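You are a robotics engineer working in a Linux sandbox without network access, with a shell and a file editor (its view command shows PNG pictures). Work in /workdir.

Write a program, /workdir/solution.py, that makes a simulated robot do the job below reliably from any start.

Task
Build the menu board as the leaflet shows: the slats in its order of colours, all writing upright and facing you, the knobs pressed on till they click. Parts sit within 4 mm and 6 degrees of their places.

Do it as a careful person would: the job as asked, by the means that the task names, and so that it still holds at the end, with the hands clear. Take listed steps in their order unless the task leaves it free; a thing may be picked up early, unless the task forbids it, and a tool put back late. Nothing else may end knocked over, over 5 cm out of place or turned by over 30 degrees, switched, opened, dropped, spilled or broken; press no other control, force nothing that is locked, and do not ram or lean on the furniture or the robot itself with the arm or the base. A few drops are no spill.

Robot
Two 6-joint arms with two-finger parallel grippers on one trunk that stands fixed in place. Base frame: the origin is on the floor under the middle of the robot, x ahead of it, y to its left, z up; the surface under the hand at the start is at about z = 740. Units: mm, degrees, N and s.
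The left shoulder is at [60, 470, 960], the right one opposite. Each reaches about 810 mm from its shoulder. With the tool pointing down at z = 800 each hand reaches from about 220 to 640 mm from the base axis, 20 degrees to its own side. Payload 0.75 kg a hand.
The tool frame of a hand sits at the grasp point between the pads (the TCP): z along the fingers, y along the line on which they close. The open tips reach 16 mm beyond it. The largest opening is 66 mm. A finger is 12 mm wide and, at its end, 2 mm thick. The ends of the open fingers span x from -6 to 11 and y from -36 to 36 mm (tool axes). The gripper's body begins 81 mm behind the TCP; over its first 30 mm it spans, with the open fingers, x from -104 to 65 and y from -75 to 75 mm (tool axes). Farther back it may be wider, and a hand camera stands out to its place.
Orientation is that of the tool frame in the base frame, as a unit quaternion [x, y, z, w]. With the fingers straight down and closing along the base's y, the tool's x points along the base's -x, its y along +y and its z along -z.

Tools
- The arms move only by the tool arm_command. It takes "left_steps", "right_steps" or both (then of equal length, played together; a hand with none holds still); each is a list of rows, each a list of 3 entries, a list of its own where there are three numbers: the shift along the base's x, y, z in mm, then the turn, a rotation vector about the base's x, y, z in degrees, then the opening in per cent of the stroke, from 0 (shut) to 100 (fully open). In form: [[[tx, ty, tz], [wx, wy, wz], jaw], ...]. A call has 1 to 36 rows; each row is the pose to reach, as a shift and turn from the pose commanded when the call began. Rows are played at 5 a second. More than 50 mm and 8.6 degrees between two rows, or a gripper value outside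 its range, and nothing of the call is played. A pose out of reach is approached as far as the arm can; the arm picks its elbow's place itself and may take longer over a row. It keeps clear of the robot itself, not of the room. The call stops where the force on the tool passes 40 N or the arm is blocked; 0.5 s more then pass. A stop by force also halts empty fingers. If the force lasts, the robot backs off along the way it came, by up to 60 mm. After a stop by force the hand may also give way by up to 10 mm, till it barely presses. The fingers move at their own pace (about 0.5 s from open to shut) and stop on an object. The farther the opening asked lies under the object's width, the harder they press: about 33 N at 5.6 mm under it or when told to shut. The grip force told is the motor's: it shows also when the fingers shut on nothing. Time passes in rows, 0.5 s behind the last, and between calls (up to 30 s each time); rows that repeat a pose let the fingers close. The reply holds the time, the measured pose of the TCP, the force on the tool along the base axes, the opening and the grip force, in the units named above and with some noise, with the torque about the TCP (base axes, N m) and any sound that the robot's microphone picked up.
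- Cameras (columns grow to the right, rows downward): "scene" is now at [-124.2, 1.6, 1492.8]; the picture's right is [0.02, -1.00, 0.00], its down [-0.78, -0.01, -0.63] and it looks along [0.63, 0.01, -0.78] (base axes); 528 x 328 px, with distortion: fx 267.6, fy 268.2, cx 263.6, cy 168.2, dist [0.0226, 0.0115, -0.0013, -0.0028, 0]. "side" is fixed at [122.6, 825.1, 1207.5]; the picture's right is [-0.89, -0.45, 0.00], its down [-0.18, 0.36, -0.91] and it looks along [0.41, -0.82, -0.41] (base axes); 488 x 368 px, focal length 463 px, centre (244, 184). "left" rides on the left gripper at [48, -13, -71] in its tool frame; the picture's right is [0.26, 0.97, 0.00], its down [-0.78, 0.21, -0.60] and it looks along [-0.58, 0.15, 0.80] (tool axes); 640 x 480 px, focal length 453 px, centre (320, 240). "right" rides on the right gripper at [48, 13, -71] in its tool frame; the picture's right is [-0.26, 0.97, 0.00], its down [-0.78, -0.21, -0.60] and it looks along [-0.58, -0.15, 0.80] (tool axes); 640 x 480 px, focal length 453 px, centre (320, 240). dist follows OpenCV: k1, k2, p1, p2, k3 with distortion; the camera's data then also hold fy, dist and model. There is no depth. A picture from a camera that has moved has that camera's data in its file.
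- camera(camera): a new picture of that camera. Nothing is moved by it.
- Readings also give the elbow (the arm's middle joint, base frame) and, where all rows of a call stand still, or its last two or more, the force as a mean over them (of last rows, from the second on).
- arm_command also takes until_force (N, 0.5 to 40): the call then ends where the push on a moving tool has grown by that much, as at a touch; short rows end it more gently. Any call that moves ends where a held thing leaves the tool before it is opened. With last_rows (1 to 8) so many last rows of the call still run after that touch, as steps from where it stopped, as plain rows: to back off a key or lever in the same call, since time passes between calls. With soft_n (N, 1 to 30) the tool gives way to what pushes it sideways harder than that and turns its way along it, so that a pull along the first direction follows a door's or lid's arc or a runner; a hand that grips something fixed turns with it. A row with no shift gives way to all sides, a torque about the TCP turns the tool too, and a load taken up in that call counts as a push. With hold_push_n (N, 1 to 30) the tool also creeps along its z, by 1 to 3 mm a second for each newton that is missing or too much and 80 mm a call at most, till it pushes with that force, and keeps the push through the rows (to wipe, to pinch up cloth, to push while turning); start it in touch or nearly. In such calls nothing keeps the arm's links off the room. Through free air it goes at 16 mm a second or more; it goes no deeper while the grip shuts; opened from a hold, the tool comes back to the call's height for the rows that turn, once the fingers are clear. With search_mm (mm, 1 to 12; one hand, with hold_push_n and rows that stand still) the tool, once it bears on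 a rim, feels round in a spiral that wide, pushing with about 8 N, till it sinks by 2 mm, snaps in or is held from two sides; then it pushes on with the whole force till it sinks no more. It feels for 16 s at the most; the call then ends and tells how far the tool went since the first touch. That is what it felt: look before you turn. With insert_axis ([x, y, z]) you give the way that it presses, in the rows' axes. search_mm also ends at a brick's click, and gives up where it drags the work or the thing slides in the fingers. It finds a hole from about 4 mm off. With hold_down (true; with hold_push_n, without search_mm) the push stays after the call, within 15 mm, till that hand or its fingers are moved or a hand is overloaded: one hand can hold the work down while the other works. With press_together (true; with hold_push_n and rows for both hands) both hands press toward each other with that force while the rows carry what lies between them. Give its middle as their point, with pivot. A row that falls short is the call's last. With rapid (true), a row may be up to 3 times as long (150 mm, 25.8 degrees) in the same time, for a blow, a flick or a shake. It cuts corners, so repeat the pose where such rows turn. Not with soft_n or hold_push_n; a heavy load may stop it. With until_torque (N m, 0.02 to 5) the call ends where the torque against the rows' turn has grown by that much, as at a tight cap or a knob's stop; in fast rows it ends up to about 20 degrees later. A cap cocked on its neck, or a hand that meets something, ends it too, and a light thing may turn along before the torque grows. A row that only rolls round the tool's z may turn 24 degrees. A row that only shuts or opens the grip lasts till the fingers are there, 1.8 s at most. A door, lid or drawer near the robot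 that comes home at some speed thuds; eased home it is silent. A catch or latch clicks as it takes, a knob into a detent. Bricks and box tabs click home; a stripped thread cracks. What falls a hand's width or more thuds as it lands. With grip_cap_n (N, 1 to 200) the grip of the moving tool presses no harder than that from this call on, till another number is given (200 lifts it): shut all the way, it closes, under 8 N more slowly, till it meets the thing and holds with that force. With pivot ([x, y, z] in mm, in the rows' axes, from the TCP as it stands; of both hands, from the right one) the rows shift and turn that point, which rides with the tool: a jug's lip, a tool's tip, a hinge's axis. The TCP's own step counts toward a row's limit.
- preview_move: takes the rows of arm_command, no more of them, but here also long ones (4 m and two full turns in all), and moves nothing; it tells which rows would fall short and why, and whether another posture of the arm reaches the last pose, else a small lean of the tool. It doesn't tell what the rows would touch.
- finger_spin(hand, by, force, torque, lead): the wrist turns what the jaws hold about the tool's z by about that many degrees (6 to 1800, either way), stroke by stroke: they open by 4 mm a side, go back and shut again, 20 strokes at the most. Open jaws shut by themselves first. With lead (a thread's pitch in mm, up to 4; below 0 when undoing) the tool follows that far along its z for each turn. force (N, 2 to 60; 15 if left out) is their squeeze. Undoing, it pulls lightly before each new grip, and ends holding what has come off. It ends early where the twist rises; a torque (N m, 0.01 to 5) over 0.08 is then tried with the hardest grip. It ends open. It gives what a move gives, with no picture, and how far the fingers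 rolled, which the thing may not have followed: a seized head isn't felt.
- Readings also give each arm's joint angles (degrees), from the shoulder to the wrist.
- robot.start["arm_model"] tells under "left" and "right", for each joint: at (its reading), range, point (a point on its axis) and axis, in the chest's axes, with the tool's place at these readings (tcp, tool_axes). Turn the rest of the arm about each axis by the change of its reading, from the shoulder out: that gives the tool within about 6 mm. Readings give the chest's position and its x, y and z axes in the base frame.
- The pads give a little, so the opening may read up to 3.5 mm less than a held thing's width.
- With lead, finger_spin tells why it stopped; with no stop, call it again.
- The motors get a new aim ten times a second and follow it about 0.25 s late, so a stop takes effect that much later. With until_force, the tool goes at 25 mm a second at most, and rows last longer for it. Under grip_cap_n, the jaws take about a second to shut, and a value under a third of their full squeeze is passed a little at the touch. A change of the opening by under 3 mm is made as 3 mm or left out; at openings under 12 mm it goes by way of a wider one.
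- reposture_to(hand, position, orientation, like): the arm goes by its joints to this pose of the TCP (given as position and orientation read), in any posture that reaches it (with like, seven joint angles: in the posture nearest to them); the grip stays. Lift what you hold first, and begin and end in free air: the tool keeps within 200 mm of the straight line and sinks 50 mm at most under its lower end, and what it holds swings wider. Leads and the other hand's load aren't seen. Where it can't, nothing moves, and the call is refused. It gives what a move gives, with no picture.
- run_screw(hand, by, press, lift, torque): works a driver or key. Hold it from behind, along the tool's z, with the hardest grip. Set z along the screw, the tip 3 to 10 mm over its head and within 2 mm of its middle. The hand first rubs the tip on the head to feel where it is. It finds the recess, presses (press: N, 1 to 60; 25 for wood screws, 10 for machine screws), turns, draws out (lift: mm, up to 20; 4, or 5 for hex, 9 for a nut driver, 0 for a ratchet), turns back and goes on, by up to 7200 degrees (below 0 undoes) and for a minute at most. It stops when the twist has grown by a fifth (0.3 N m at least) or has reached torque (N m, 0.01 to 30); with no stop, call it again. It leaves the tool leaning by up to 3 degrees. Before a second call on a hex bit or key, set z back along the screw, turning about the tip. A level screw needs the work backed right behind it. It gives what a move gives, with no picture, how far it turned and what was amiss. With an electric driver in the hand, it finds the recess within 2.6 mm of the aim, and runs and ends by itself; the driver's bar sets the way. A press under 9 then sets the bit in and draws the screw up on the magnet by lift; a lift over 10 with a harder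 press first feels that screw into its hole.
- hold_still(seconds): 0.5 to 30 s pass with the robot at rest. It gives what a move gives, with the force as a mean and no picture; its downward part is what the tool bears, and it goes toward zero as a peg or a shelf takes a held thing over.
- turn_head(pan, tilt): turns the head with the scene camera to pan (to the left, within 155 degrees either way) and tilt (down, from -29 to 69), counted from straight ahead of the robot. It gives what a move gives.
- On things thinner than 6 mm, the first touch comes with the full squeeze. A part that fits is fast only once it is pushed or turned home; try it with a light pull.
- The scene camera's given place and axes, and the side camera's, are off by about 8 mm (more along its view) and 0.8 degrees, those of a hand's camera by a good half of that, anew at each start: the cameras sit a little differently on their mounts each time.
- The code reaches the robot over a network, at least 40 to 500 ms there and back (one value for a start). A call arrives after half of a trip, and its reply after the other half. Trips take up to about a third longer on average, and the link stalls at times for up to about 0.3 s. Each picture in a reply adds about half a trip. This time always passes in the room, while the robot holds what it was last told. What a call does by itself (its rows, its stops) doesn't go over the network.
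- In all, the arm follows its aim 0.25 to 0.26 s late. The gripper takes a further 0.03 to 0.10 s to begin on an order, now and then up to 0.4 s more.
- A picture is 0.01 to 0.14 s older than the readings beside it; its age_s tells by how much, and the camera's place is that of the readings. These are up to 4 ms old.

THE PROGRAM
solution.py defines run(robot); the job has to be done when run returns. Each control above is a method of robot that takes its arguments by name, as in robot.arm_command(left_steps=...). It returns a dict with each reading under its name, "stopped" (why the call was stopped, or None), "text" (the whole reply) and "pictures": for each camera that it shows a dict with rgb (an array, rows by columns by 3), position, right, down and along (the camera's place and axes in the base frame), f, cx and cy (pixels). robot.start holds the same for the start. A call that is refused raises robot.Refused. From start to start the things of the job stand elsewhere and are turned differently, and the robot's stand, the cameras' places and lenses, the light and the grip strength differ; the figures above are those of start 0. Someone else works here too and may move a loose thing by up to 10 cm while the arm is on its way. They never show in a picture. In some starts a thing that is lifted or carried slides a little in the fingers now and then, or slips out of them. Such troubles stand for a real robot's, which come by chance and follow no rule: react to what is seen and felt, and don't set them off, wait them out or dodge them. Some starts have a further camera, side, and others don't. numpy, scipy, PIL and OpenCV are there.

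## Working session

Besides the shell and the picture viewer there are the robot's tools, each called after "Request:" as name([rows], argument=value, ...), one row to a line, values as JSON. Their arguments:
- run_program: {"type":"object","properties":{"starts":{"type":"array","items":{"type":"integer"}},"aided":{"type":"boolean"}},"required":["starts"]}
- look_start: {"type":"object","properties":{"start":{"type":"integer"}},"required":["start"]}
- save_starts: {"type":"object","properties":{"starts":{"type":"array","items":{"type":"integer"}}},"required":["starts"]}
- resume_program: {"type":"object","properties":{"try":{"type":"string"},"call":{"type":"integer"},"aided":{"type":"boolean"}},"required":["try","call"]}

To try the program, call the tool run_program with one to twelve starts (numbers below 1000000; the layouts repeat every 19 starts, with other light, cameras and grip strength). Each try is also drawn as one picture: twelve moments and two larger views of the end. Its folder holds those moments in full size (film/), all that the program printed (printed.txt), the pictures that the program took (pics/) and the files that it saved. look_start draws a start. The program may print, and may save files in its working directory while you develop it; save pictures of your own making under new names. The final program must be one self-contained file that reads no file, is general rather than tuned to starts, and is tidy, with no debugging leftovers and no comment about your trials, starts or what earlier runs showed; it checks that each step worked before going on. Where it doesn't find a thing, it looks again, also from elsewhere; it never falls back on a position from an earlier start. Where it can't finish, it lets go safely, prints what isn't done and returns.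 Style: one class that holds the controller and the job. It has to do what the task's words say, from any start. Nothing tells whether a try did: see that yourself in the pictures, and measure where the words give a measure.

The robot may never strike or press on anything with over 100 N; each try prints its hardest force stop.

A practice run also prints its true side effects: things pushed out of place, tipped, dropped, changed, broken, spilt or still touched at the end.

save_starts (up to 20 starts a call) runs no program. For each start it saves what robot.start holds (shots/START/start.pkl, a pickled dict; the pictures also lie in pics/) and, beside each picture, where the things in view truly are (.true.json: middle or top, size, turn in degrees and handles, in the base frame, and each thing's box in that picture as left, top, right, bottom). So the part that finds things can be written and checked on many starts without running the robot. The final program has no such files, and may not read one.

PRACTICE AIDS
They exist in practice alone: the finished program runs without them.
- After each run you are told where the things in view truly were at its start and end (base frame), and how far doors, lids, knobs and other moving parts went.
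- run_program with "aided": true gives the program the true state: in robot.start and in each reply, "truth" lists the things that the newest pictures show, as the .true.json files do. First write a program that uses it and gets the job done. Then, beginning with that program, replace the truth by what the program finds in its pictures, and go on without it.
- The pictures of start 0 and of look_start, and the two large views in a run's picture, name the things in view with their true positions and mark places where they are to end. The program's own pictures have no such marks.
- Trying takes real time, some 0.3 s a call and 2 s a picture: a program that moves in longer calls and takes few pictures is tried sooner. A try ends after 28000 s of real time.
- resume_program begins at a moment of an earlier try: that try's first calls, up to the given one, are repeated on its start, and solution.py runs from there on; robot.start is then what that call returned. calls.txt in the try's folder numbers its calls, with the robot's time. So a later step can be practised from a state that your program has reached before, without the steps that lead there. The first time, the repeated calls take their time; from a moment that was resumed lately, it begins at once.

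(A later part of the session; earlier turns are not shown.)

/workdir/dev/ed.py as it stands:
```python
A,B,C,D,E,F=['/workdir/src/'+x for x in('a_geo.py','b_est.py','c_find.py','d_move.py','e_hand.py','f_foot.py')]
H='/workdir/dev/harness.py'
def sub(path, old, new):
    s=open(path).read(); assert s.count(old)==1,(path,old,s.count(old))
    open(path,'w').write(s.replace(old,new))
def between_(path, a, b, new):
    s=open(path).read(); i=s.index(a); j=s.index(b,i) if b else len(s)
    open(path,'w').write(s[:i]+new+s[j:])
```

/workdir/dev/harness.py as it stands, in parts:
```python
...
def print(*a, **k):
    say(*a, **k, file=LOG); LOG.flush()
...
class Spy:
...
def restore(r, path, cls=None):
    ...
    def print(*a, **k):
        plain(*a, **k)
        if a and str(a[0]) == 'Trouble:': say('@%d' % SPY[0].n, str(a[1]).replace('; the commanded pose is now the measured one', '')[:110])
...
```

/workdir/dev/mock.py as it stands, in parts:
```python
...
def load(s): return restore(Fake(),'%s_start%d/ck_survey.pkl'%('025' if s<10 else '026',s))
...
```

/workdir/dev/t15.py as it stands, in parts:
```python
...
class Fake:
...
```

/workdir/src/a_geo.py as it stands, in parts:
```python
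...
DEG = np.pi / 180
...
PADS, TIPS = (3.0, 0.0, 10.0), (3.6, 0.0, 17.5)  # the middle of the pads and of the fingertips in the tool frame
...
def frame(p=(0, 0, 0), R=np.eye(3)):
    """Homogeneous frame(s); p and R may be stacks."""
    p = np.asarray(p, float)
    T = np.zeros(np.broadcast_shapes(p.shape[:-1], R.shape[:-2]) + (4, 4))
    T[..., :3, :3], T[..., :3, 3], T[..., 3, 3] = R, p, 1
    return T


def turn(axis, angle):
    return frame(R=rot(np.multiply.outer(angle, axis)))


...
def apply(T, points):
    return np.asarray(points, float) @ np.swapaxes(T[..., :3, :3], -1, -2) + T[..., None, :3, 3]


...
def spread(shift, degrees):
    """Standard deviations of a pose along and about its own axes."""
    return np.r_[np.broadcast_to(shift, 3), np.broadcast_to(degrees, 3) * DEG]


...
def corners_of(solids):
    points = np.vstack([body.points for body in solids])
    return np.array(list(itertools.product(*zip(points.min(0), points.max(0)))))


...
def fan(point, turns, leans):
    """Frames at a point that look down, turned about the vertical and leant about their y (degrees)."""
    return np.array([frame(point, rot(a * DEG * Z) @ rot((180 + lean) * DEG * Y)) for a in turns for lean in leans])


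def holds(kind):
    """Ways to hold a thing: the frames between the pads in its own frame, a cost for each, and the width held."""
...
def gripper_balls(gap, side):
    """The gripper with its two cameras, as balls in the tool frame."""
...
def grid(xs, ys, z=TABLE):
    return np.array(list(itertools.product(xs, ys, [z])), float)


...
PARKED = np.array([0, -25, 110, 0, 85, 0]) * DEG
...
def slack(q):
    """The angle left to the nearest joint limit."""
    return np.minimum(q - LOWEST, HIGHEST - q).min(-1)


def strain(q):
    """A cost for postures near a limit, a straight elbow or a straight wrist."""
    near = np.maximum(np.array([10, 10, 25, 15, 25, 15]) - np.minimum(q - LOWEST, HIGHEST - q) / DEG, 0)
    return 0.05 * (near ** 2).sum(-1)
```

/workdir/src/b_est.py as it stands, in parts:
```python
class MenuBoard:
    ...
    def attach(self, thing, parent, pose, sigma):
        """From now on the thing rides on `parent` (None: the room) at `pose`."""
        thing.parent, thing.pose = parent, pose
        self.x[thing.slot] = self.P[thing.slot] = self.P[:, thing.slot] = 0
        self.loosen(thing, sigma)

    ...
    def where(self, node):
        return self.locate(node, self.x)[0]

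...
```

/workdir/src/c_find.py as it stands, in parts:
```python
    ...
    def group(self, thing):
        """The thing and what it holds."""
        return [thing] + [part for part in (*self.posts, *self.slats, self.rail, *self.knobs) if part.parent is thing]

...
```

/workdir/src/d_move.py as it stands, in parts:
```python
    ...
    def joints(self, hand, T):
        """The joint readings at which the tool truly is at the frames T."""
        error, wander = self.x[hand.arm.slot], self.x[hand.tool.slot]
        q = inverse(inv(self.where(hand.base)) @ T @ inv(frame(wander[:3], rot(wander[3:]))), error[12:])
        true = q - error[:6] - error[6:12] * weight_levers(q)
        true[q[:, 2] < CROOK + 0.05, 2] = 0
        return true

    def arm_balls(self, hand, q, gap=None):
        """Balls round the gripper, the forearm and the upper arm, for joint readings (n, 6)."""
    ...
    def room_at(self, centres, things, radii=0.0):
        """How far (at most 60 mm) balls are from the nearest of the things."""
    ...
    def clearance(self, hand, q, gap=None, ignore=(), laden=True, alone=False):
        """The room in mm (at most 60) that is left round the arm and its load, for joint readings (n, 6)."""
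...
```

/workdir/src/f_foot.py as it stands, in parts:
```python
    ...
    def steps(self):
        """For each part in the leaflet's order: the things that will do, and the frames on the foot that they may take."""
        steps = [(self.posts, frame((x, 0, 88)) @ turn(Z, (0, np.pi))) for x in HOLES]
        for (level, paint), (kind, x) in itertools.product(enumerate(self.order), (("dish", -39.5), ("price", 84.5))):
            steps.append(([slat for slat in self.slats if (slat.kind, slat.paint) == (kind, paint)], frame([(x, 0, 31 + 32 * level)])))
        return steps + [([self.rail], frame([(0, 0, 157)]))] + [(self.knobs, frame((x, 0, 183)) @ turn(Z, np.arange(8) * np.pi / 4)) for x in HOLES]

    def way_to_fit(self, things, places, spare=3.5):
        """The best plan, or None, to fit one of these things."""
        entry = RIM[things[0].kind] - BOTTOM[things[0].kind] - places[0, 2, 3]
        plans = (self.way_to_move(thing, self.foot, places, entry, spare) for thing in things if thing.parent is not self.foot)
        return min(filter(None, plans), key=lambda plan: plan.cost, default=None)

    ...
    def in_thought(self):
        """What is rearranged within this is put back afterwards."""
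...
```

View /tmp/layouts.png

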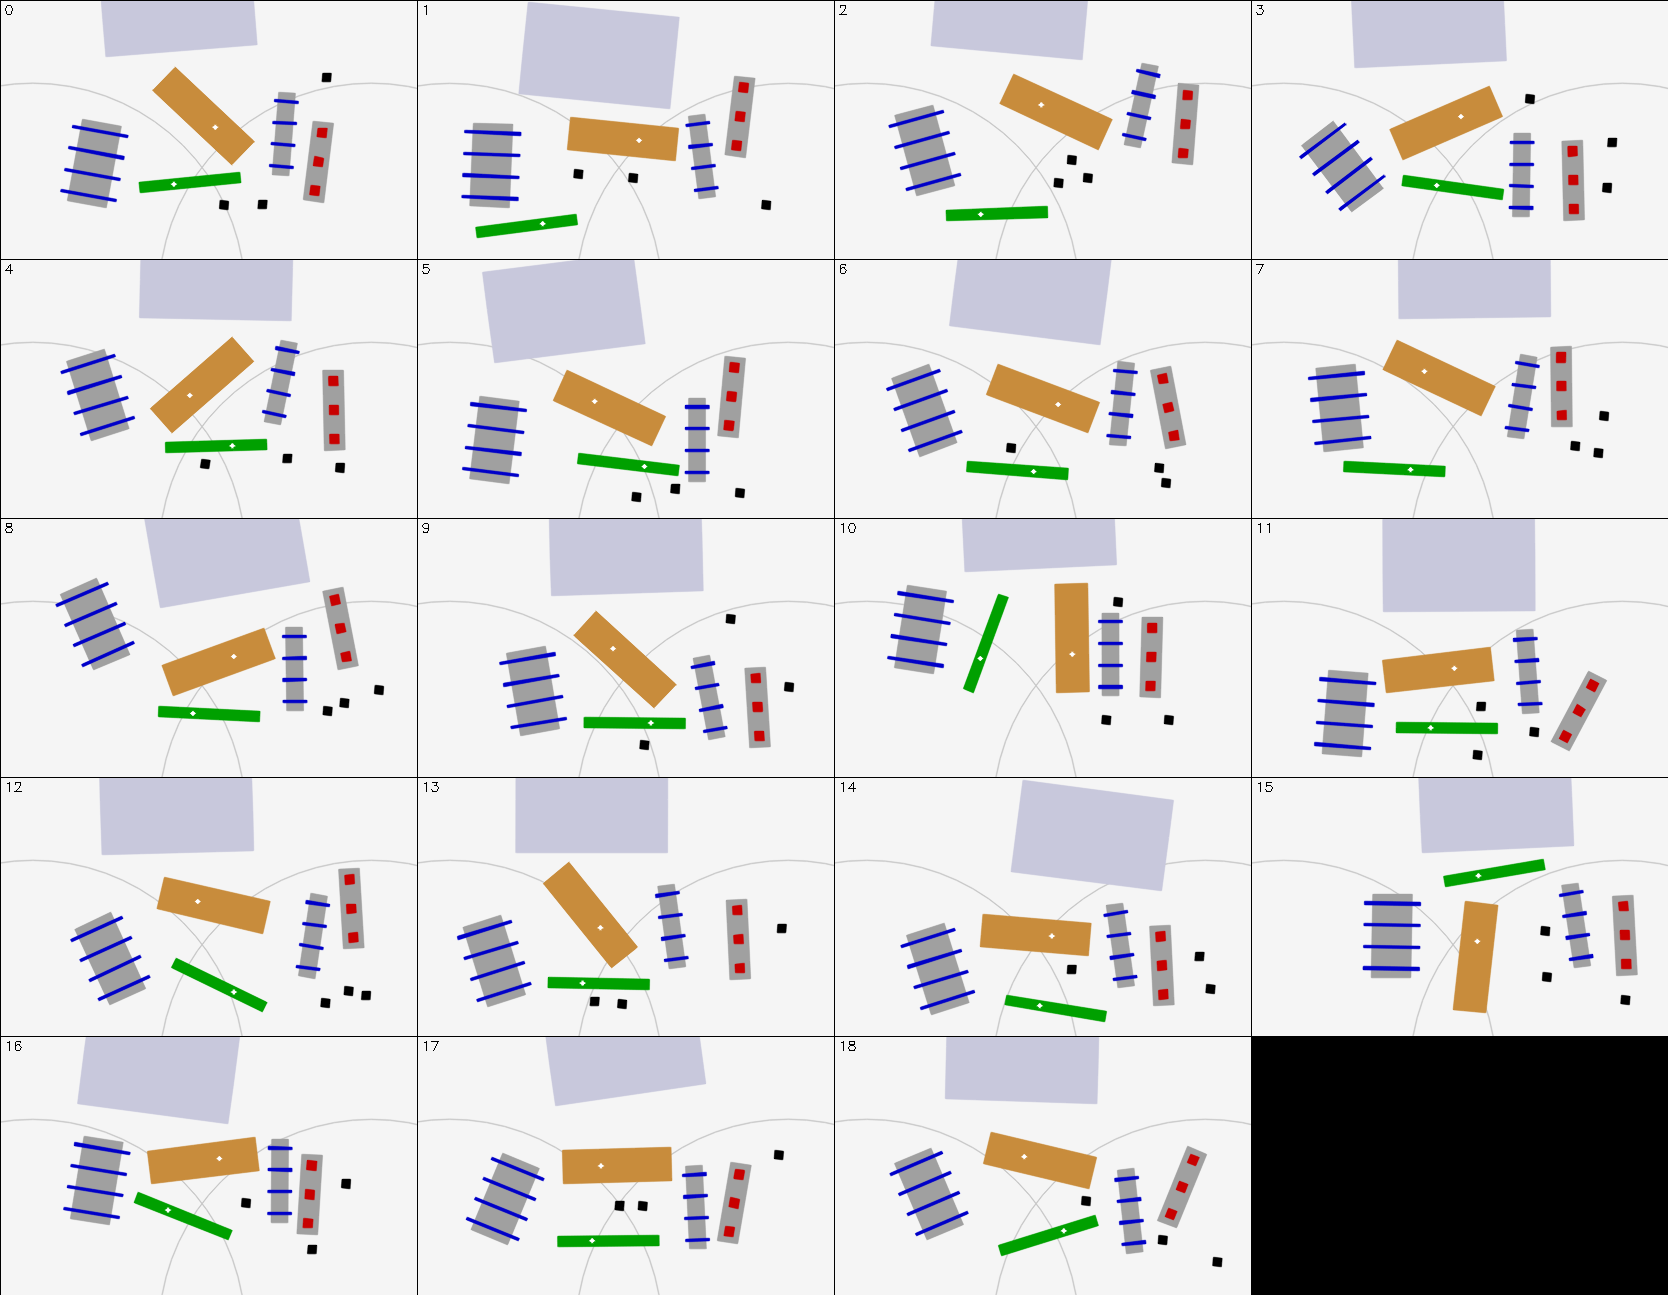

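```bash
cd /workdir; for d in runs/02[7-9]_* runs/03*; do [ -f $d/log.txt ] && grep -B1 -H "Trouble" $d/log.txt | grep -v "^--" | head -8 | sed 's/runs.//; s/.log.txt//' | cut -c1-200; done | grep -v "036_start53" | head -120
```

```text
028_start0-   est [472.  468.2 798. ] yaw 0.2 tilt 0.7 true [473. 458. 753.] yaw -1 tilt 0 | foot [419.7  -6.3 756.4] yaw -89.0 tilt 0.1 true [416. -14. 755.] yaw -90 tilt 0
028_start0:Trouble: the left arm was stopped: stopped in row 5 (left hand): the held thing left the tool; the commanded pose is now the measured one
029_start29-   est [381.3 138.9 980.3] yaw -44.7 tilt 1.5 true [374. 129. 980.] yaw 115 tilt 1 | foot [378.2  18.8 755.3] yaw -89.1 tilt 0.2 true [370.  10. 755.] yaw -90 tilt 0
029_start29:Trouble: the foot isn't where it was
029_start29-   est [ 385.3 -148.8  902.7] yaw -59.4 tilt 57.3 true [ 310. -369.  753.] yaw 33 tilt 0 | foot [378.   19.1 755.3] yaw -89.0 tilt 0.2 true [370.  10. 755.] yaw -90 tilt 0
029_start29:Trouble: the right arm was stopped: stopped in row 20 (right hand): the force on the tool passed its limit at 49 N (the readings are from after the stop); the commanded pose is now the mea
029_start29-   est [375.8 145.4 981.9] yaw -44.0 tilt 0.6 true [369. 135. 982.] yaw 116 tilt 2 | foot [378.1  19.1 755.3] yaw -89.0 tilt 0.2 true [370.  10. 755.] yaw -90 tilt 0
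029_start29:Trouble: the foot isn't where it was
029_start29-   est [378.6 141.2 982.6] yaw -44.3 tilt 1.4 true [372. 132. 981.] yaw 116 tilt 1 | foot [378.5  18.6 755.3] yaw -89.1 tilt 0.2 true [370.  10. 755.] yaw -90 tilt 0
029_start29:Trouble: the foot isn't where it was
029_start30-   est [450.2 141.  843. ] yaw -90.8 tilt 0.1 true [446. 140. 856.] yaw -91 tilt 0 | foot [448.5  16.9 755.3] yaw -90.8 tilt 0.1 true [444.  17. 755.] yaw -91 tilt 0
029_start30:Trouble: the right arm can't reach
029_start31-   est [ 409.3 -305.3  760.8] yaw -98.7 tilt 0.6 true [ 394. -257.  761.] yaw -87 tilt 0 | foot [388.2 -31.1 755.2] yaw -91.5 tilt 0.1 true [386. -29. 755.] yaw -91 tilt 0
029_start31:Trouble: the price isn't where it was
029_start32-   est [379.8 179.1 976.8] yaw -90.4 tilt 2.2 true [380. 180. 975.] yaw 140 tilt 34 | foot [381.6  57.1 755.4] yaw -89.5 tilt 0.1 true [381.  58. 755.] yaw -90 tilt 0
029_start32:Trouble: the knob doesn't go in
029_start32-   est [379.3 181.5 974.1] yaw -90.1 tilt 1.5 true [381. 182. 972.] yaw 140 tilt 33 | foot [381.5  57.1 755.4] yaw -89.6 tilt 0.1 true [381.  58. 755.] yaw -90 tilt 0
029_start32:Trouble: the knob doesn't go in
029_start32-   est [378.4 181.8 972.7] yaw -90.1 tilt 1.9 true [380. 183. 971.] yaw 140 tilt 33 | foot [381.4  57.1 755.4] yaw -89.6 tilt 0.1 true [381.  58. 755.] yaw -90 tilt 0
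029_start32:Trouble: the knob doesn't go in
029_start32-   est [256.6  71.3 753. ] yaw -95.1 tilt 0.0 true [248.  76. 751.] yaw 90 tilt 87 | foot [381.5  57.1 755.5] yaw -89.6 tilt 0.1 true [381.  58. 755.] yaw -90 tilt 0
029_start32:Trouble: the knob isn't where it was put
029_start34:Trouble: it found no way there; nothing moved
029_start34-   [2 arm_command] left hand out of reach, approached as far as the arm can: row 1 (row 1: the arm is stretched; short by 32.0 mm and 0.0 degrees)
029_start34:Trouble: it found no way there; nothing moved
029_start34-   [4 arm_command] left hand out of reach, approached as far as the arm can: row 1 (row 1: the arm is stretched; short by 38.0 mm and 0.0 degrees)
029_start34:Trouble: it found no way there; nothing moved
029_start34-   [6 arm_command] left hand out of reach, approached as far as the arm can: row 1 (row 1: the arm is stretched; short by 36.0 mm and 0.0 degrees)
029_start34:Trouble: it found no way there; nothing moved
029_start34-   [8 arm_command] left hand out of reach, approached as far as the arm can: row 1 (row 1: the arm is stretched; short by 38.0 mm and 0.0 degrees)
029_start36-   est [ 417.8 -323.5  838.9] yaw -99.3 tilt 0.3 true [ 420. -320.  839.] yaw -100 tilt 0 | foot [315.5  20.1 755. ] yaw -89.6 tilt 0.0 true [320.  22. 755.] yaw -90 tilt 0
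029_start36:Trouble: the post isn't where it was
029_start36-   est [ 338.7 -310.1  839.2] yaw -99.5 tilt 0.2 true [ 341. -306.  839.] yaw -100 tilt 0 | foot [315.5  20.2 755.1] yaw -89.7 tilt 0.0 true [320.  22. 755.] yaw -90 tilt 0
029_start36:Trouble: the post isn't where it was
029_start36-   est [ 418.9 -323.2  839. ] yaw -99.4 tilt 0.2 true [ 420. -320.  839.] yaw -100 tilt 0 | foot [315.6  20.1 755.2] yaw -89.7 tilt 0.1 true [320.  22. 755.] yaw -90 tilt 0
029_start36:Trouble: the post isn't where it was
032_start34-   est [ 611.9 -120.4  788.4] yaw 94.0 tilt 14.6 true [ 613. -117.  753.] yaw 100 tilt 0 | foot [ 424.1 -108.3  755. ] yaw -89.5 tilt 0.0 true [ 426. -108.  755.] yaw -89 tilt 0
032_start34:Trouble: the right arm was stopped: stopped in row 5 (right hand): the held thing left the tool; the commanded pose is now the measured one
032_start34-   est [ 619.7 -119.7  790.2] yaw 86.5 tilt 9.1 true [ 623. -117.  753.] yaw 95 tilt 0 | foot [ 423.9 -108.4  755.1] yaw -89.4 tilt 0.0 true [ 426. -108.  755.] yaw -89 tilt 0
032_start34:Trouble: the right arm was stopped: stopped in row 5 (right hand): the held thing left the tool; the commanded pose is now the measured one
032_start34-   est [ 422.9 -108.2  755.1] yaw -89.3 tilt 0.0 true [ 496. -116.  755.] yaw -87 tilt 0 | foot [ 422.9 -108.2  755.1] yaw -89.3 tilt 0.0 true [ 496. -116.  755.] yaw -87 tilt 0
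032_start34:Trouble: the foot isn't where it was
032_start37-   est [322.4 -34.5 753.2] yaw -72.6 tilt 0.0 true [390.  33. 753.] yaw -75 tilt 0 | foot [531.3 -11.1 755.1] yaw 76.9 tilt 0.0 true [531. -10. 755.] yaw 77 tilt 0
032_start37:Trouble: the rail isn't where it was
032_start41-   est [453.3 476.7 753. ] yaw -0.2 tilt 0.0 true [394. 501. 753.] yaw 0 tilt 0 | foot [420.9  15.6 755.5] yaw -90.2 tilt 0.1 true [419.  22. 755.] yaw -90 tilt 0
032_start41:Trouble: the rail isn't where it was
032_start41-   est [ 600.2 -218.8  753. ] yaw -94.5 tilt 0.0 true [ 599. -211.  753.] yaw -12 tilt 0 | foot [420.9  15.6 755.5] yaw -90.2 tilt 0.1 true [419.  22. 755.] yaw -90 tilt 0
032_start41:Trouble: the knob isn't where it was
032_start41-   est [ 352.2 -433.   753. ] yaw -94.5 tilt 0.0 true [ 353. -424.  753.] yaw 130 tilt 0 | foot [420.9  15.6 755.5] yaw -90.2 tilt 0.1 true [419.  22. 755.] yaw -90 tilt 0
032_start41:Trouble: the knob isn't where it was
032_start41-   est [ 477.7 -448.   753. ] yaw -94.5 tilt 0.0 true [ 478. -438.  753.] yaw -141 tilt 0 | foot [421.   15.6 755.6] yaw -90.2 tilt 0.1 true [419.  22. 755.] yaw -90 tilt 0
032_start41:Trouble: the knob isn't where it was
032_start42-   est [ 299.8 -379.5  752.9] yaw -94.5 tilt 0.0 true [ 302. -379.  753.] yaw -46 tilt 0 | foot [370.6   5.8 755.6] yaw -89.1 tilt 0.1 true [373.   4. 755.] yaw -89 tilt 0
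032_start42:Trouble: the knob isn't where it was
032_start42-   est [ 324.2 -232.7  752.8] yaw -94.5 tilt 0.0 true [ 326. -233.  753.] yaw 139 tilt 0 | foot [370.6   5.8 755.6] yaw -89.2 tilt 0.1 true [373.   4. 755.] yaw -89 tilt 0
032_start42:Trouble: the knob isn't where it was
032_start42-   est [ 324.3 -233.5  752.8] yaw -93.2 tilt 0.0 true [ 326. -233.  753.] yaw 139 tilt 0 | foot [370.6   5.8 755.6] yaw -89.2 tilt 0.1 true [373.   4. 755.] yaw -89 tilt 0
032_start42:Trouble: the knob isn't where it was
032_start42-   est [ 395.8 -270.9  752.7] yaw -0.1 tilt 0.0 true [ 398. -271.  753.] yaw -156 tilt 0 | foot [370.6   5.8 755.6] yaw -89.2 tilt 0.1 true [373.   4. 755.] yaw -89 tilt 0
032_start42:Trouble: the knob isn't where it was
035_start45-   est [413.9  29.5 755. ] yaw -0.0 tilt 0.0 true [440. -38. 755.] yaw -3 tilt 0 | foot [413.9  29.5 755. ] yaw -0.0 tilt 0.0 true [440. -38. 755.] yaw -3 tilt 0
035_start45:Trouble: the foot isn't where it was
035_start48-   est [531.2 142.4 753. ] yaw 160.0 tilt 0.0 true [528. 134. 753.] yaw 159 tilt 0 | foot [546.6 -97.  755.2] yaw -179.1 tilt 0.0 true [ 540. -105.  755.] yaw -180 tilt 0
035_start48:Trouble: the left arm has no room where it should go
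035_start49-   est [356.2 -77.6 752.8] yaw -94.5 tilt 0.0 true [271. -29. 753.] yaw -41 tilt 0 | foot [448.5  15.6 755.6] yaw -89.3 tilt 0.1 true [448.  16. 755.] yaw -89 tilt 0
035_start49:Trouble: the knob isn't where it was
035_start51-   est [381.3  38.3 975.5] yaw -91.3 tilt 10.8 true [386.  92. 963.] yaw -92 tilt 11 | foot [367.5  50.7 755.7] yaw -89.3 tilt 0.1 true [365. 261. 755.] yaw -70 tilt 0
035_start51:Trouble: the foot isn't where it was
035_start51-GUESS foot [0.3  0.25 0.2  0.  ] [356. 274.] -70
035_start51:Trouble: not found: foot
035_start51-GUESS foot [0.01 0.  ] [ 310. -292.] -158
035_start51:Trouble: not found: foot
035_start51-GUESS foot [0.04 0.04 0.04 0.02] [ 526. -370.] -139
035_start51:Trouble: not found: foot
036_start56-   est [ 421.1 -140.9  752.9] yaw -94.5 tilt 0.0 true [427. -65. 753.] yaw -32 tilt 0 | foot [532.8 -13.3 755. ] yaw 76.5 tilt 0.1 true [531. -10. 755.] yaw 77 tilt 0
036_start56:Trouble: the knob isn't where it was
036_start57-   est [470.2 440.1 752.9] yaw 165.3 tilt 0.0 true [475. 429. 753.] yaw 165 tilt 0 | foot [414.7   2.2 755.6] yaw -89.2 tilt 0.1 true [414.  -6. 755.] yaw -90 tilt 0
036_start57:Trouble: the left arm has no room where it should go
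036_start57-   est [470.3 440.1 752.9] yaw 165.3 tilt 0.0 true [475. 429. 753.] yaw 165 tilt 0 | foot [414.7   2.2 755.6] yaw -89.2 tilt 0.1 true [414.  -6. 755.] yaw -90 tilt 0
036_start57:Trouble: the left arm has no room where it should go
036_start57-   est [470.5 440.  752.9] yaw 165.2 tilt 0.0 true [475. 429. 753.] yaw 165 tilt 0 | foot [414.7   2.2 755.6] yaw -89.2 tilt 0.1 true [414.  -6. 755.] yaw -90 tilt 0
036_start57:Trouble: the left arm has no room where it should go
036_start57-   est [470.6 440.  752.9] yaw 165.2 tilt 0.0 true [475. 429. 753.] yaw 165 tilt 0 | foot [414.7   2.2 755.6] yaw -89.2 tilt 0.1 true [414.  -6. 755.] yaw -90 tilt 0
036_start57:Trouble: the left arm has no room where it should go
```

```bash
cd /workdir; sed -n '/FIT price/,$p' runs/036_start57/log.txt | grep -v inch | sed -n 1,90p | cut -c1-200
```

```text
FIT price call 327 t 554 right cost 36 low 72 grip [ 3.   0.  20.5] yaw 180.0 tilt 180.0
    look 344 right !price rack:34/68
   feel 355 True steps 6 [0. 0.] [-0.46 -0.15 -3.73] [2.3, 2.0, 0.8]
   est [415.8 -82.2 786.4] yaw -89.1 tilt 0.1 true [414. -90. 911.] yaw -90 tilt 1 | foot [414.6   2.4 755.5] yaw -89.1 tilt 0.1 true [414.  -6. 755.] yaw -90 tilt 0
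    look 362 right !price rack:29/54
    look 363 scene !dish:19/36 !dish:16/40 !price:2/15
FIT dish call 363 t 603 left cost 6 low 0 grip [20.3  0.  20.9] yaw 180.0 tilt 165.0
   feel 395 True steps 10 [0. 0.] [-0.1  -0.34 -3.59] [2.9, -3.8, 1.1]
   est [414.   41.8 818.6] yaw -89.2 tilt 0.1 true [415.  34. 786.] yaw -90 tilt 0 | foot [414.6   2.3 755.5] yaw -89.2 tilt 0.1 true [414.  -6. 755.] yaw -90 tilt 0
    look 403 scene !dish:17/40 !dish:21/36 !dish:7/37 !price:6/15
FIT price call 403 t 658 right cost 20 low 40 grip [ 3.9  0.  20.2] yaw 180.0 tilt 175.0
   feel 432 True steps 7 [0. 0.] [-0.06  0.4  -2.69] [0.7, 1.5, 1.5]
   est [415.9 -82.3 818.5] yaw -89.1 tilt 0.1 true [415. -90. 786.] yaw -90 tilt 0 | foot [414.6   2.3 755.6] yaw -89.1 tilt 0.1 true [414.  -6. 755.] yaw -90 tilt 0
    look 439 right !price rack:32/54
    look 440 scene !dish:19/40 !dish:19/36 !dish:8/37 !price:5/16
FIT dish call 440 t 708 left cost 1 low 0 grip [-4.7  0.  19.8] yaw -0.0 tilt 170.0
    look 457 left !dish:0/24
    look 461 left !dish:1/24
   feel 468 True steps 6 [0. 0.] [-0.09  0.53 -6.1 ] [3.5, -3.7, 0.8]
    look 470 left !dish:11/24
   est [414.1  41.7 850.6] yaw -89.1 tilt 0.1 true [415.  33. 818.] yaw -90 tilt 0 | foot [414.6   2.3 755.6] yaw -89.1 tilt 0.1 true [414.  -6. 755.] yaw -90 tilt 0
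    look 475 left !dish:0/16 !dish:0/22
    look 476 scene !dish:8/38 !dish:20/36 !dish:10/37 !dish:24/42 !price:5/16
FIT price call 476 t 756 right cost 3 low 5 grip [ 3.9  0.  20.2] yaw 180.0 tilt 175.0
    look 493 right !price rack:42/77
   feel 504 True steps 6 [0. 0.] [-0.7   0.01 -5.18] [2.1, 1.7, 1.1]
   est [416.  -82.3 850.5] yaw -89.2 tilt 0.1 true [415. -90. 818.] yaw -90 tilt 0 | foot [414.6   2.3 755.6] yaw -89.2 tilt 0.1 true [414.  -6. 755.] yaw -90 tilt 0
    look 511 right !price rack:30/59
    look 512 scene !dish:8/39 !dish:10/37 !dish:21/42 !price:8/16
FIT dish call 512 t 805 left cost 1 low 0 grip [-4.7  0.  19.8] yaw -0.0 tilt 170.0
    look 529 left !dish:0/23 !dish:0/24
    look 533 left !dish:0/23 !dish:0/24
   feel 543 True steps 9 [0. 0.] [ 0.12  0.62 -3.5 ] [4.5, -4.5, 0.7]
    look 545 left !dish:10/23 !dish:5/24
   est [414.2  41.6 882.6] yaw -89.2 tilt 0.1 true [415.  33. 912.] yaw -90 tilt 1 | foot [414.7   2.3 755.6] yaw -89.2 tilt 0.1 true [414.  -6. 755.] yaw -90 tilt 0
    look 550 left !dish:0/21 !dish:0/21
    look 551 scene !dish:8/39 !dish:23/44 !dish:8/37 !dish:8/23 !price:9/16
FIT price call 551 t 855 right cost 0 low 0 grip [ 3.   0.  20.5] yaw 180.0 tilt 180.0
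   feel 580 True steps 7 [0. 0.] [-0.66  0.24 -4.64] [2.4, 2.7, 0.5]
   est [416.  -82.4 882.5] yaw -89.2 tilt 0.1 true [415. -89. 910.] yaw -90 tilt 2 | foot [414.7   2.2 755.6] yaw -89.2 tilt 0.1 true [414.  -6. 755.] yaw -90 tilt 0
    look 588 scene !dish:10/39 !dish:20/44 !dish:14/37 !dish:5/23 !price:6/15 !price:8/19
FIT rail call 588 t 902 left cost 38 low 0 grip [-13.8   0.   12.4] yaw 180.0 tilt 170.0
   est [470.2 440.1 752.9] yaw 165.3 tilt 0.0 true [475. 429. 753.] yaw 165 tilt 0 | foot [414.7   2.2 755.6] yaw -89.2 tilt 0.1 true [414.  -6. 755.] yaw -90 tilt 0
Trouble: the left arm has no room where it should go
RECOVER call 590
    look 593 scene !dish:10/39 !dish:22/44 !dish:12/37 !dish:3/23 !price:7/19
    look 594 scene !dish:10/39 !dish:21/44 !dish:12/37 !dish:4/23 !price:8/19
FIT rail call 594 t 911 left cost 39 low 0 grip [-13.8   0.   12.4] yaw 180.0 tilt 170.0
   est [470.3 440.1 752.9] yaw 165.3 tilt 0.0 true [475. 429. 753.] yaw 165 tilt 0 | foot [414.7   2.2 755.6] yaw -89.2 tilt 0.1 true [414.  -6. 755.] yaw -90 tilt 0
Trouble: the left arm has no room where it should go
RECOVER call 595
    look 600 scene !dish:9/39 !dish:23/44 !dish:11/37 !dish:4/23 !post:17/29 !price:7/19
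    look 601 scene !dish:10/39 !dish:23/44 !dish:11/37 !dish:4/23 !post:17/29 !price:7/19
FIT rail call 601 t 919 left cost 42 low 0 grip [-13.8   0.   12.4] yaw 180.0 tilt 170.0
   est [470.5 440.  752.9] yaw 165.2 tilt 0.0 true [475. 429. 753.] yaw 165 tilt 0 | foot [414.7   2.2 755.6] yaw -89.2 tilt 0.1 true [414.  -6. 755.] yaw -90 tilt 0
Trouble: the left arm has no room where it should go
RECOVER call 602
    look 605 scene !dish:10/38 !dish:23/44 !dish:12/37 !dish:6/23 !price:8/19
    look 606 scene !dish:10/38 !dish:24/44 !dish:11/37 !dish:4/23 !price:7/19
FIT rail call 606 t 924 left cost 40 low 0 grip [-13.8   0.   12.4] yaw 180.0 tilt 170.0
   est [470.6 440.  752.9] yaw 165.2 tilt 0.0 true [475. 429. 753.] yaw 165 tilt 0 | foot [414.7   2.2 755.6] yaw -89.2 tilt 0.1 true [414.  -6. 755.] yaw -90 tilt 0
Trouble: the left arm has no room where it should go
RECOVER call 607
    look 612 scene !dish:10/38 !dish:23/44 !dish:11/38 !dish:4/23 !post:17/29 !price:7/19 !price:0/15
    look 613 scene !dish:9/38 !dish:23/44 !dish:11/38 !dish:3/23 !post:17/29 !price:7/19 !price:0/15
FIT rail call 613 t 932 left cost 47 low 0 grip [-13.8   0.   12.4] yaw 180.0 tilt 170.0
   est [470.8 440.  752.9] yaw 165.2 tilt 0.0 true [475. 429. 753.] yaw 165 tilt 0 | foot [414.7   2.2 755.6] yaw -89.2 tilt 0.1 true [414.  -6. 755.] yaw -90 tilt 0
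Trouble: the left arm has no room where it should go
RECOVER call 614
    look 617 scene !dish:9/38 !dish:25/44 !dish:10/38 !dish:3/23 !price:7/19 !price:0/15
    look 618 scene !dish:12/38 !dish:24/44 !dish:9/38 !dish:5/23 !price:7/19 !price:0/15
FIT rail call 618 t 937 left cost 45 low 0 grip [-6.2  0.  10.4] yaw -0.0 tilt 160.0
   feel 645 True steps 7 [0. 0.] [ 0.57 -0.24 -3.78] [3.2, -3.6, 0.2]
   est [414.9   2.  912.6] yaw -89.3 tilt 0.1 true [414.  -5. 945.] yaw -90 tilt 1 | foot [414.8   2.1 755.6] yaw -89.3 tilt 0.1 true [414.  -6. 755.] yaw -90 tilt 0
    look 653 scene !dish:5/38 !dish:0/21 !dish:12/38 !dish:5/23 !price:0/15
FIT knob call 653 t 980 left cost 10 low 0 grip [-2.3 -0.6 13.2] yaw -165.0 tilt 150.0
    look 672 left !dish:2/20
   feel 681 False steps 8 [0. 0.] [0.43 0.97 0.59] [2.7, -1.8, 4.6]
    look 687 left !dish:2/19
   feel 694 True steps 6 [0.28 0.78] [-0.64  0.18 -3.55] [1.5, -1.7, 1.3]
    look 696 left !dish:3/23
   est [413.4 126.  938.8] yaw -89.3 tilt 0.1 true [414. 118. 944.] yaw -20 tilt 3 | foot [414.8   2.1 755.7] yaw -89.3 tilt 0.1 true [414.  -6. 755.] yaw -90 tilt 0
PRESS call 701
   press 1 [0. 0. 0.] [1.2, -2.0, 9.2] 
   press 2 [ 1.35 -1.08 -0.11] [1.9, -3.1, 11.8] 
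   press 3 [ 1.76 -1.36 -0.22] [-1.1, 0.0, 13.2] 
   press 4 [ 0.8  -0.77 -0.21] [0.0, -0.9, 15.5] 
   press 5 [ 1.35 -0.76 -0.3 ] [-1.1, 0.3, 17.4] 
   [713 arm_command] heard: snap
   press 6 [ 1.07 -0.45 -0.49] [-1.4, 0.2, 22.0] snap
```

```bash
cd /workdir/dev; cat > t41.py <<'F'
exec(open('mock.py').read())
rng=np.random.default_rng(1)
def takeable(m,t,skews=None,spare=1):
    pads,price,width=holds(t.kind);start=m.where(t)
    for hand in m.hands:
        for skew in skews or {"post": [0], "rail": (0,-8,8,-16,16)}.get(t.kind,(0,-8,8)):
            takes=start@pads@turn(X,skew*DEG)@frame(np.negative(PADS))
            q=np.array([m.joints(hand,frame(l*Z)@takes) for l in (0,45)])
            ok=np.flatnonzero(slack(q).min(0)>spare*DEG)
            ok=ok[np.argsort(strain(q[0,ok]))][:12]
            if len(ok) and (np.minimum(*[m.clearance(hand,q[k,ok],width+18,laden=False,alone=True) for k in (0,1)])>spare).any(): return True
    return False
def footok(m,leans=(-8,0,8),skews=(0,)):
    T=m.where(m.foot)
    for hand in m.hands:
        for end in (-1,1):
          for s in skews:
            g=fan((140.35*end,0,6.5),(90,-90),leans)@turn(X,s*DEG)@frame(np.negative(TIPS));q=m.joints(hand,T@g);q=q[slack(q)>5*DEG]
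            if len(q) and (m.clearance(hand,q,27,[m.foot,m.rail,*m.knobs],alone=True)>9).any(): return True
    return False
tot=collections.defaultdict(list)
for s in range(19):
    m=load(s)
    for t in [m.foot,m.rail,*m.knobs,*m.racks.values()]:
        T=m.where(t);n=0
        for _ in range(60):
            a,d=rng.uniform(0,7),rng.uniform(50,100)
            U=frame((d*np.cos(a),d*np.sin(a),0))@T@turn(Z,rng.uniform(-12,12)*DEG)
            c=corners_of(t.solids);pts=apply(U,grid(np.linspace(c[0,0],c[-1,0],12),np.linspace(c[0,1],c[-1,1],12),0));pts[:,2]=745
            if m.room_at(pts,[o for o in m.things if o not in m.group(t)]).min()<8 or pts[:,0].min()<190 or pts[:,1].min()<-600: continue
            with m.in_thought():
                m.attach(t,None,U,spread(0,0))
                if t is m.foot: tot['foot'].append(footok(m));tot['foot skew12'].append(footok(m,skews=(0,-12,12)));tot['foot skew20 lean16'].append(footok(m,(-16,0,16),(0,-20,20)))
                elif t is m.rail: tot['rail'].append(takeable(m,t));tot['rail skew8'].append(takeable(m,t,(0,-8,8)))
                elif t in m.knobs: tot['knob'].append(takeable(m,t))
                else:
                    tot[t.kind].append(all(takeable(m,p) for p in m.group(t)[1:]))
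                    if t.kind!='post rack':tot[t.kind+' skew16'].append(tot[t.kind][-1] or all(takeable(m,p,(0,-8,8,-16,16)) for p in m.group(t)[1:]))
            n+=1
            if n>=(10 if t in (m.foot,m.rail) else 3 if t in m.knobs else 6): break
    print(s,{k:'%d/%d'%(len(v)-sum(v),len(v)) for k,v in tot.items()},flush=True)
F
time python3 t41.py | tail -19
```

```text
0 {'foot': '5/10', 'foot skew12': '0/10', 'foot skew20 lean16': '0/10', 'rail': '0/10', 'rail skew8': '0/10', 'knob': '0/9', 'dish rack': '0/6', 'dish rack skew16': '0/6', 'post rack': '0/6', 'price rack': '3/6', 'price rack skew16': '1/6'}
1 {'foot': '5/18', 'foot skew12': '0/18', 'foot skew20 lean16': '0/18', 'rail': '2/20', 'rail skew8': '3/20', 'knob': '0/18', 'dish rack': '0/12', 'dish rack skew16': '0/12', 'post rack': '1/12', 'price rack': '3/12', 'price rack skew16': '1/12'}
2 {'foot': '6/28', 'foot skew12': '0/28', 'foot skew20 lean16': '0/28', 'rail': '2/30', 'rail skew8': '4/30', 'knob': '0/27', 'dish rack': '0/18', 'dish rack skew16': '0/18', 'post rack': '1/18', 'price rack': '6/18', 'price rack skew16': '3/18'}
3 {'foot': '7/38', 'foot skew12': '0/38', 'foot skew20 lean16': '0/38', 'rail': '2/40', 'rail skew8': '4/40', 'knob': '0/36', 'dish rack': '0/24', 'dish rack skew16': '0/24', 'post rack': '1/24', 'price rack': '6/24', 'price rack skew16': '3/24'}
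4 {'foot': '8/42', 'foot skew12': '0/42', 'foot skew20 lean16': '0/42', 'rail': '2/50', 'rail skew8': '4/50', 'knob': '1/45', 'dish rack': '0/30', 'dish rack skew16': '0/30', 'post rack': '1/30', 'price rack': '7/30', 'price rack skew16': '3/30'}
5 {'foot': '8/52', 'foot skew12': '0/52', 'foot skew20 lean16': '0/52', 'rail': '2/60', 'rail skew8': '4/60', 'knob': '3/54', 'dish rack': '0/36', 'dish rack skew16': '0/36', 'post rack': '1/36', 'price rack': '7/36', 'price rack skew16': '3/36'}
6 {'foot': '8/62', 'foot skew12': '0/62', 'foot skew20 lean16': '0/62', 'rail': '2/70', 'rail skew8': '4/70', 'knob': '4/63', 'dish rack': '0/42', 'dish rack skew16': '0/42', 'post rack': '1/42', 'price rack': '7/42', 'price rack skew16': '3/42'}
7 {'foot': '13/72', 'foot skew12': '0/72', 'foot skew20 lean16': '0/72', 'rail': '2/80', 'rail skew8': '8/80', 'knob': '5/72', 'dish rack': '0/48', 'dish rack skew16': '0/48', 'post rack': '2/48', 'price rack': '9/48', 'price rack skew16': '3/48'}
8 {'foot': '14/82', 'foot skew12': '0/82', 'foot skew20 lean16': '0/82', 'rail': '2/90', 'rail skew8': '8/90', 'knob': '5/81', 'dish rack': '2/54', 'dish rack skew16': '0/54', 'post rack': '4/54', 'price rack': '9/54', 'price rack skew16': '3/54'}
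9 {'foot': '14/86', 'foot skew12': '0/86', 'foot skew20 lean16': '0/86', 'rail': '2/92', 'rail skew8': '8/92', 'knob': '6/90', 'dish rack': '2/60', 'dish rack skew16': '0/60', 'post rack': '4/60', 'price rack': '9/60', 'price rack skew16': '3/60'}
10 {'foot': '14/96', 'foot skew12': '0/96', 'foot skew20 lean16': '0/96', 'rail': '2/102', 'rail skew8': '8/102', 'knob': '7/99', 'dish rack': '3/66', 'dish rack skew16': '1/66', 'post rack': '4/66', 'price rack': '9/62', 'price rack skew16': '3/62'}
11 {'foot': '14/106', 'foot skew12': '0/106', 'foot skew20 lean16': '0/106', 'rail': '2/111', 'rail skew8': '8/111', 'knob': '9/108', 'dish rack': '4/72', 'dish rack skew16': '1/72', 'post rack': '4/72', 'price rack': '9/68', 'price rack skew16': '3/68'}
12 {'foot': '14/116', 'foot skew12': '0/116', 'foot skew20 lean16': '0/116', 'rail': '2/121', 'rail skew8': '8/121', 'knob': '9/117', 'dish rack': '4/78', 'dish rack skew16': '1/78', 'post rack': '5/78', 'price rack': '9/74', 'price rack skew16': '3/74'}
13 {'foot': '14/121', 'foot skew12': '0/121', 'foot skew20 lean16': '0/121', 'rail': '2/125', 'rail skew8': '8/125', 'knob': '11/126', 'dish rack': '4/84', 'dish rack skew16': '1/84', 'post rack': '5/84', 'price rack': '9/80', 'price rack skew16': '3/80'}
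14 {'foot': '14/131', 'foot skew12': '0/131', 'foot skew20 lean16': '0/131', 'rail': '2/135', 'rail skew8': '9/135', 'knob': '11/135', 'dish rack': '4/90', 'dish rack skew16': '1/90', 'post rack': '5/90', 'price rack': '9/86', 'price rack skew16': '3/86'}
15 {'foot': '16/141', 'foot skew12': '0/141', 'foot skew20 lean16': '0/141', 'rail': '8/145', 'rail skew8': '16/145', 'knob': '11/144', 'dish rack': '4/96', 'dish rack skew16': '1/96', 'post rack': '5/96', 'price rack': '9/92', 'price rack skew16': '3/92'}
16 {'foot': '18/144', 'foot skew12': '1/144', 'foot skew20 lean16': '0/144', 'rail': '8/155', 'rail skew8': '16/155', 'knob': '11/153', 'dish rack': '4/102', 'dish rack skew16': '1/102', 'post rack': '5/102', 'price rack': '10/98', 'price rack skew16': '3/98'}
17 {'foot': '22/154', 'foot skew12': '1/154', 'foot skew20 lean16': '0/154', 'rail': '8/165', 'rail skew8': '16/165', 'knob': '11/162', 'dish rack': '4/108', 'dish rack skew16': '1/108', 'post rack': '5/108', 'price rack': '10/104', 'price rack skew16': '3/104'}
18 {'foot': '25/164', 'foot skew12': '2/164', 'foot skew20 lean16': '0/164', 'rail': '8/175', 'rail skew8': '16/175', 'knob': '11/171', 'dish rack': '4/114', 'dish rack skew16': '1/114', 'post rack': '5/114', 'price rack': '10/110', 'price rack skew16': '3/110'}
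real	0m58.278s
user	0m56.699s
sys	0m0.195s
```

```bash
cd /workdir/dev; cat > t42.py <<'F'
exec(open('mock.py').read())
m=load(0);h=m.left;m.x[:]=0
j5=np.arange(20,125,10);j6=np.arange(-180,181,30)
print('     ',j6)
for a in j5:
    q=np.tile(PARKED,(len(j6),1));q[:,4]=a*DEG;q[:,5]=j6*DEG
    balls=m.arm_balls(h,q,46)
    own = np.linalg.norm(balls[:, :-15, None, :3] - balls[:, None, -9:-2, :3], axis=-1) - balls[:, :-15, None, 3]
    print(a,own.min((1,2)).round(1))
m=restore(Fake(),'036_start57/ck_0587.pkl');h=m.left
things,places=m.steps()[len(m.fitted)];p=m.way_to_fit(things,places,1)
for l in (0,45,55):
    q=m.joints(h,(frame(l*Z)@m.where(m.rail)@p.take)[None]);balls=m.arm_balls(h,q,46)
    own = np.linalg.norm(balls[:, :-15, None, :3] - balls[:, None, -9:-2, :3], axis=-1) - balls[:, :-15, None, 3]
    i=np.unravel_index(own[0].argmin(),own[0].shape);print(q/DEG,own.min(),i,gripper_balls(46,-1)[i[0]],m.x[h.arm.slot][:6]/DEG)
F
python3 t42.py; grep -h "SLID.*rail" ../runs/03*/log.txt | head
```

```text
      [-180 -150 -120  -90  -60  -30    0   30   60   90  120  150  180]
20 [35.  35.3 36.  37.1 38.1 38.8 39.1 38.8 38.1 37.1 36.  35.3 35. ]
30 [34.  34.4 35.6 37.1 38.6 39.6 40.  39.6 38.6 37.1 35.6 34.4 34. ]
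40 [33.1 33.7 35.1 37.1 39.  40.4 40.8 40.4 39.  37.1 35.1 33.7 33.1]
50 [32.4 33.  34.8 37.1 39.4 41.  41.6 41.  39.4 37.1 34.8 33.  32.4]
60 [31.8 32.5 34.5 37.1 39.7 41.5 42.2 41.5 39.7 37.1 34.5 32.5 31.8]
70 [31.3 32.1 34.3 37.2 39.9 41.9 42.6 41.9 39.9 37.2 34.3 32.1 31.3]
80 [31.1 31.9 34.2 37.2 40.1 42.1 42.9 42.1 40.1 37.2 34.2 31.9 31.1]
90 [31.  31.9 34.2 37.2 40.2 42.3 43.  42.3 40.2 37.2 34.2 31.9 31. ]
100 [30.4 31.3 33.6 36.6 39.6 41.7 42.4 41.7 39.6 36.6 33.6 31.3 30.4]
110 [28.6 29.5 31.7 34.7 37.6 39.6 40.4 39.6 37.6 34.7 31.7 29.5 28.6]
120 [18.2 25.5 27.8 30.8 33.7 35.7 36.4 35.7 33.7 30.8 27.8 25.5 18.2]
[[  -6.32   38.5    92.4     0.93   57.51 -168.78]] 32.311725842859104 (np.int64(198), np.int64(6)) [  -6.    0. -200.   38.] [ 0.63 -0.28 -0.01  0.91  1.41 -3.3 ]
[[  -6.33   33.27   91.71    0.83   63.4  -168.58]] 32.02439917515879 (np.int64(198), np.int64(6)) [  -6.    0. -200.   38.] [ 0.63 -0.28 -0.01  0.91  1.41 -3.3 ]
[[  -6.33   32.21   91.39    0.81   64.79 -168.53]] 31.965589494143003 (np.int64(198), np.int64(6)) [  -6.    0. -200.   38.] [ 0.63 -0.28 -0.01  0.91  1.41 -3.3 ]
   SLID 198 rail [ 1.42  0.56 -2.08] [ 0.68  0.28 -1.5 ] gap 27.3
   SLID 724 rail [-0.3   0.03  3.21] [-0.02  0.1   0.11] gap 27.3
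   SLID 479 rail [ 2.66  0.38 -1.65] [-0.89 -1.31  0.86] gap 27.5
   SLID 535 rail [ 0.45  0.07 -0.56] [ 0.02 -9.97  0.01] gap 27.6
   SLID 603 rail [-0.27  0.1  -0.27] [-0.06 -4.45  0.16] gap 27.4
   SLID 113 rail [-0.01 -0.03  1.93] [ 0.01  0.19 -0.02] gap 27.4
```

```bash
cd /workdir; cp -r src /tmp/src_036; cat > /tmp/p1.py <<'F'
exec(open('/workdir/dev/ed.py').read())
sub(D,'''        own = np.linalg.norm(balls[:, :-15, None, :3] - balls[:, None, -9:-2, :3], axis=-1) - balls[:, :-15, None, 3]
        room = np.where(own.min((1, 2)) < 32, -1.0, 60.0)
''','''        outlying, forearm = balls[:, balls[0, :, 3] < 30, None], balls[:, None, -9:-2, :3]
        room = np.minimum(60, 5 * (np.linalg.norm(outlying[..., :3] - forearm, axis=-1) - outlying[..., 3] - 31).min((1, 2)))
''')
F
python3 /tmp/p1.py; cd dev; cat > t42.py <<'F'
exec(open('mock.py').read())
m=load(0);h=m.left;m.x[:]=0;m.things[:]=[];m.posts=[]
j5=np.arange(80,125,5);j6=np.arange(-180,181,30)
print('     ',j6)
for a in j5:
    q=np.tile(PARKED,(len(j6),1));q[:,4]=a*DEG;q[:,5]=j6*DEG
    print(a,m.clearance(h,q,46,alone=True).round(), m.clearance(h,q,66,alone=True).round()[[3,9]])
F
python3 t42.py
```

```text
      [-180 -150 -120  -90  -60  -30    0   30   60   90  120  150  180]
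80 [60. 60. 60. 60. 60. 60. 60. 60. 60. 60. 60. 60. 60.] [60. 60.]
85 [60. 60. 60. 60. 60. 60. 60. 60. 60. 60. 60. 60. 60.] [60. 60.]
90 [60. 60. 60. 60. 60. 60. 60. 60. 60. 60. 60. 60. 60.] [60. 60.]
95 [60. 60. 60. 60. 60. 60. 60. 60. 60. 60. 60. 60. 60.] [60. 60.]
100 [60. 60. 60. 60. 60. 60. 60. 60. 60. 60. 60. 60. 60.] [60. 60.]
105 [60. 60. 60. 60. 60. 60. 60. 60. 60. 60. 60. 60. 60.] [60. 60.]
110 [33. 60. 60. 60. 60. 60. 60. 60. 60. 60. 60. 60. 33.] [60. 60.]
115 [-16.  50.  60.  60.  60.  60.  60.  60.  60.  60.  60.  50. -16.] [60. 60.]
120 [-64.  11.  60.  60.  60.  60.  60.  60.  60.  60.  60.  11. -64.] [60. 60.]
```

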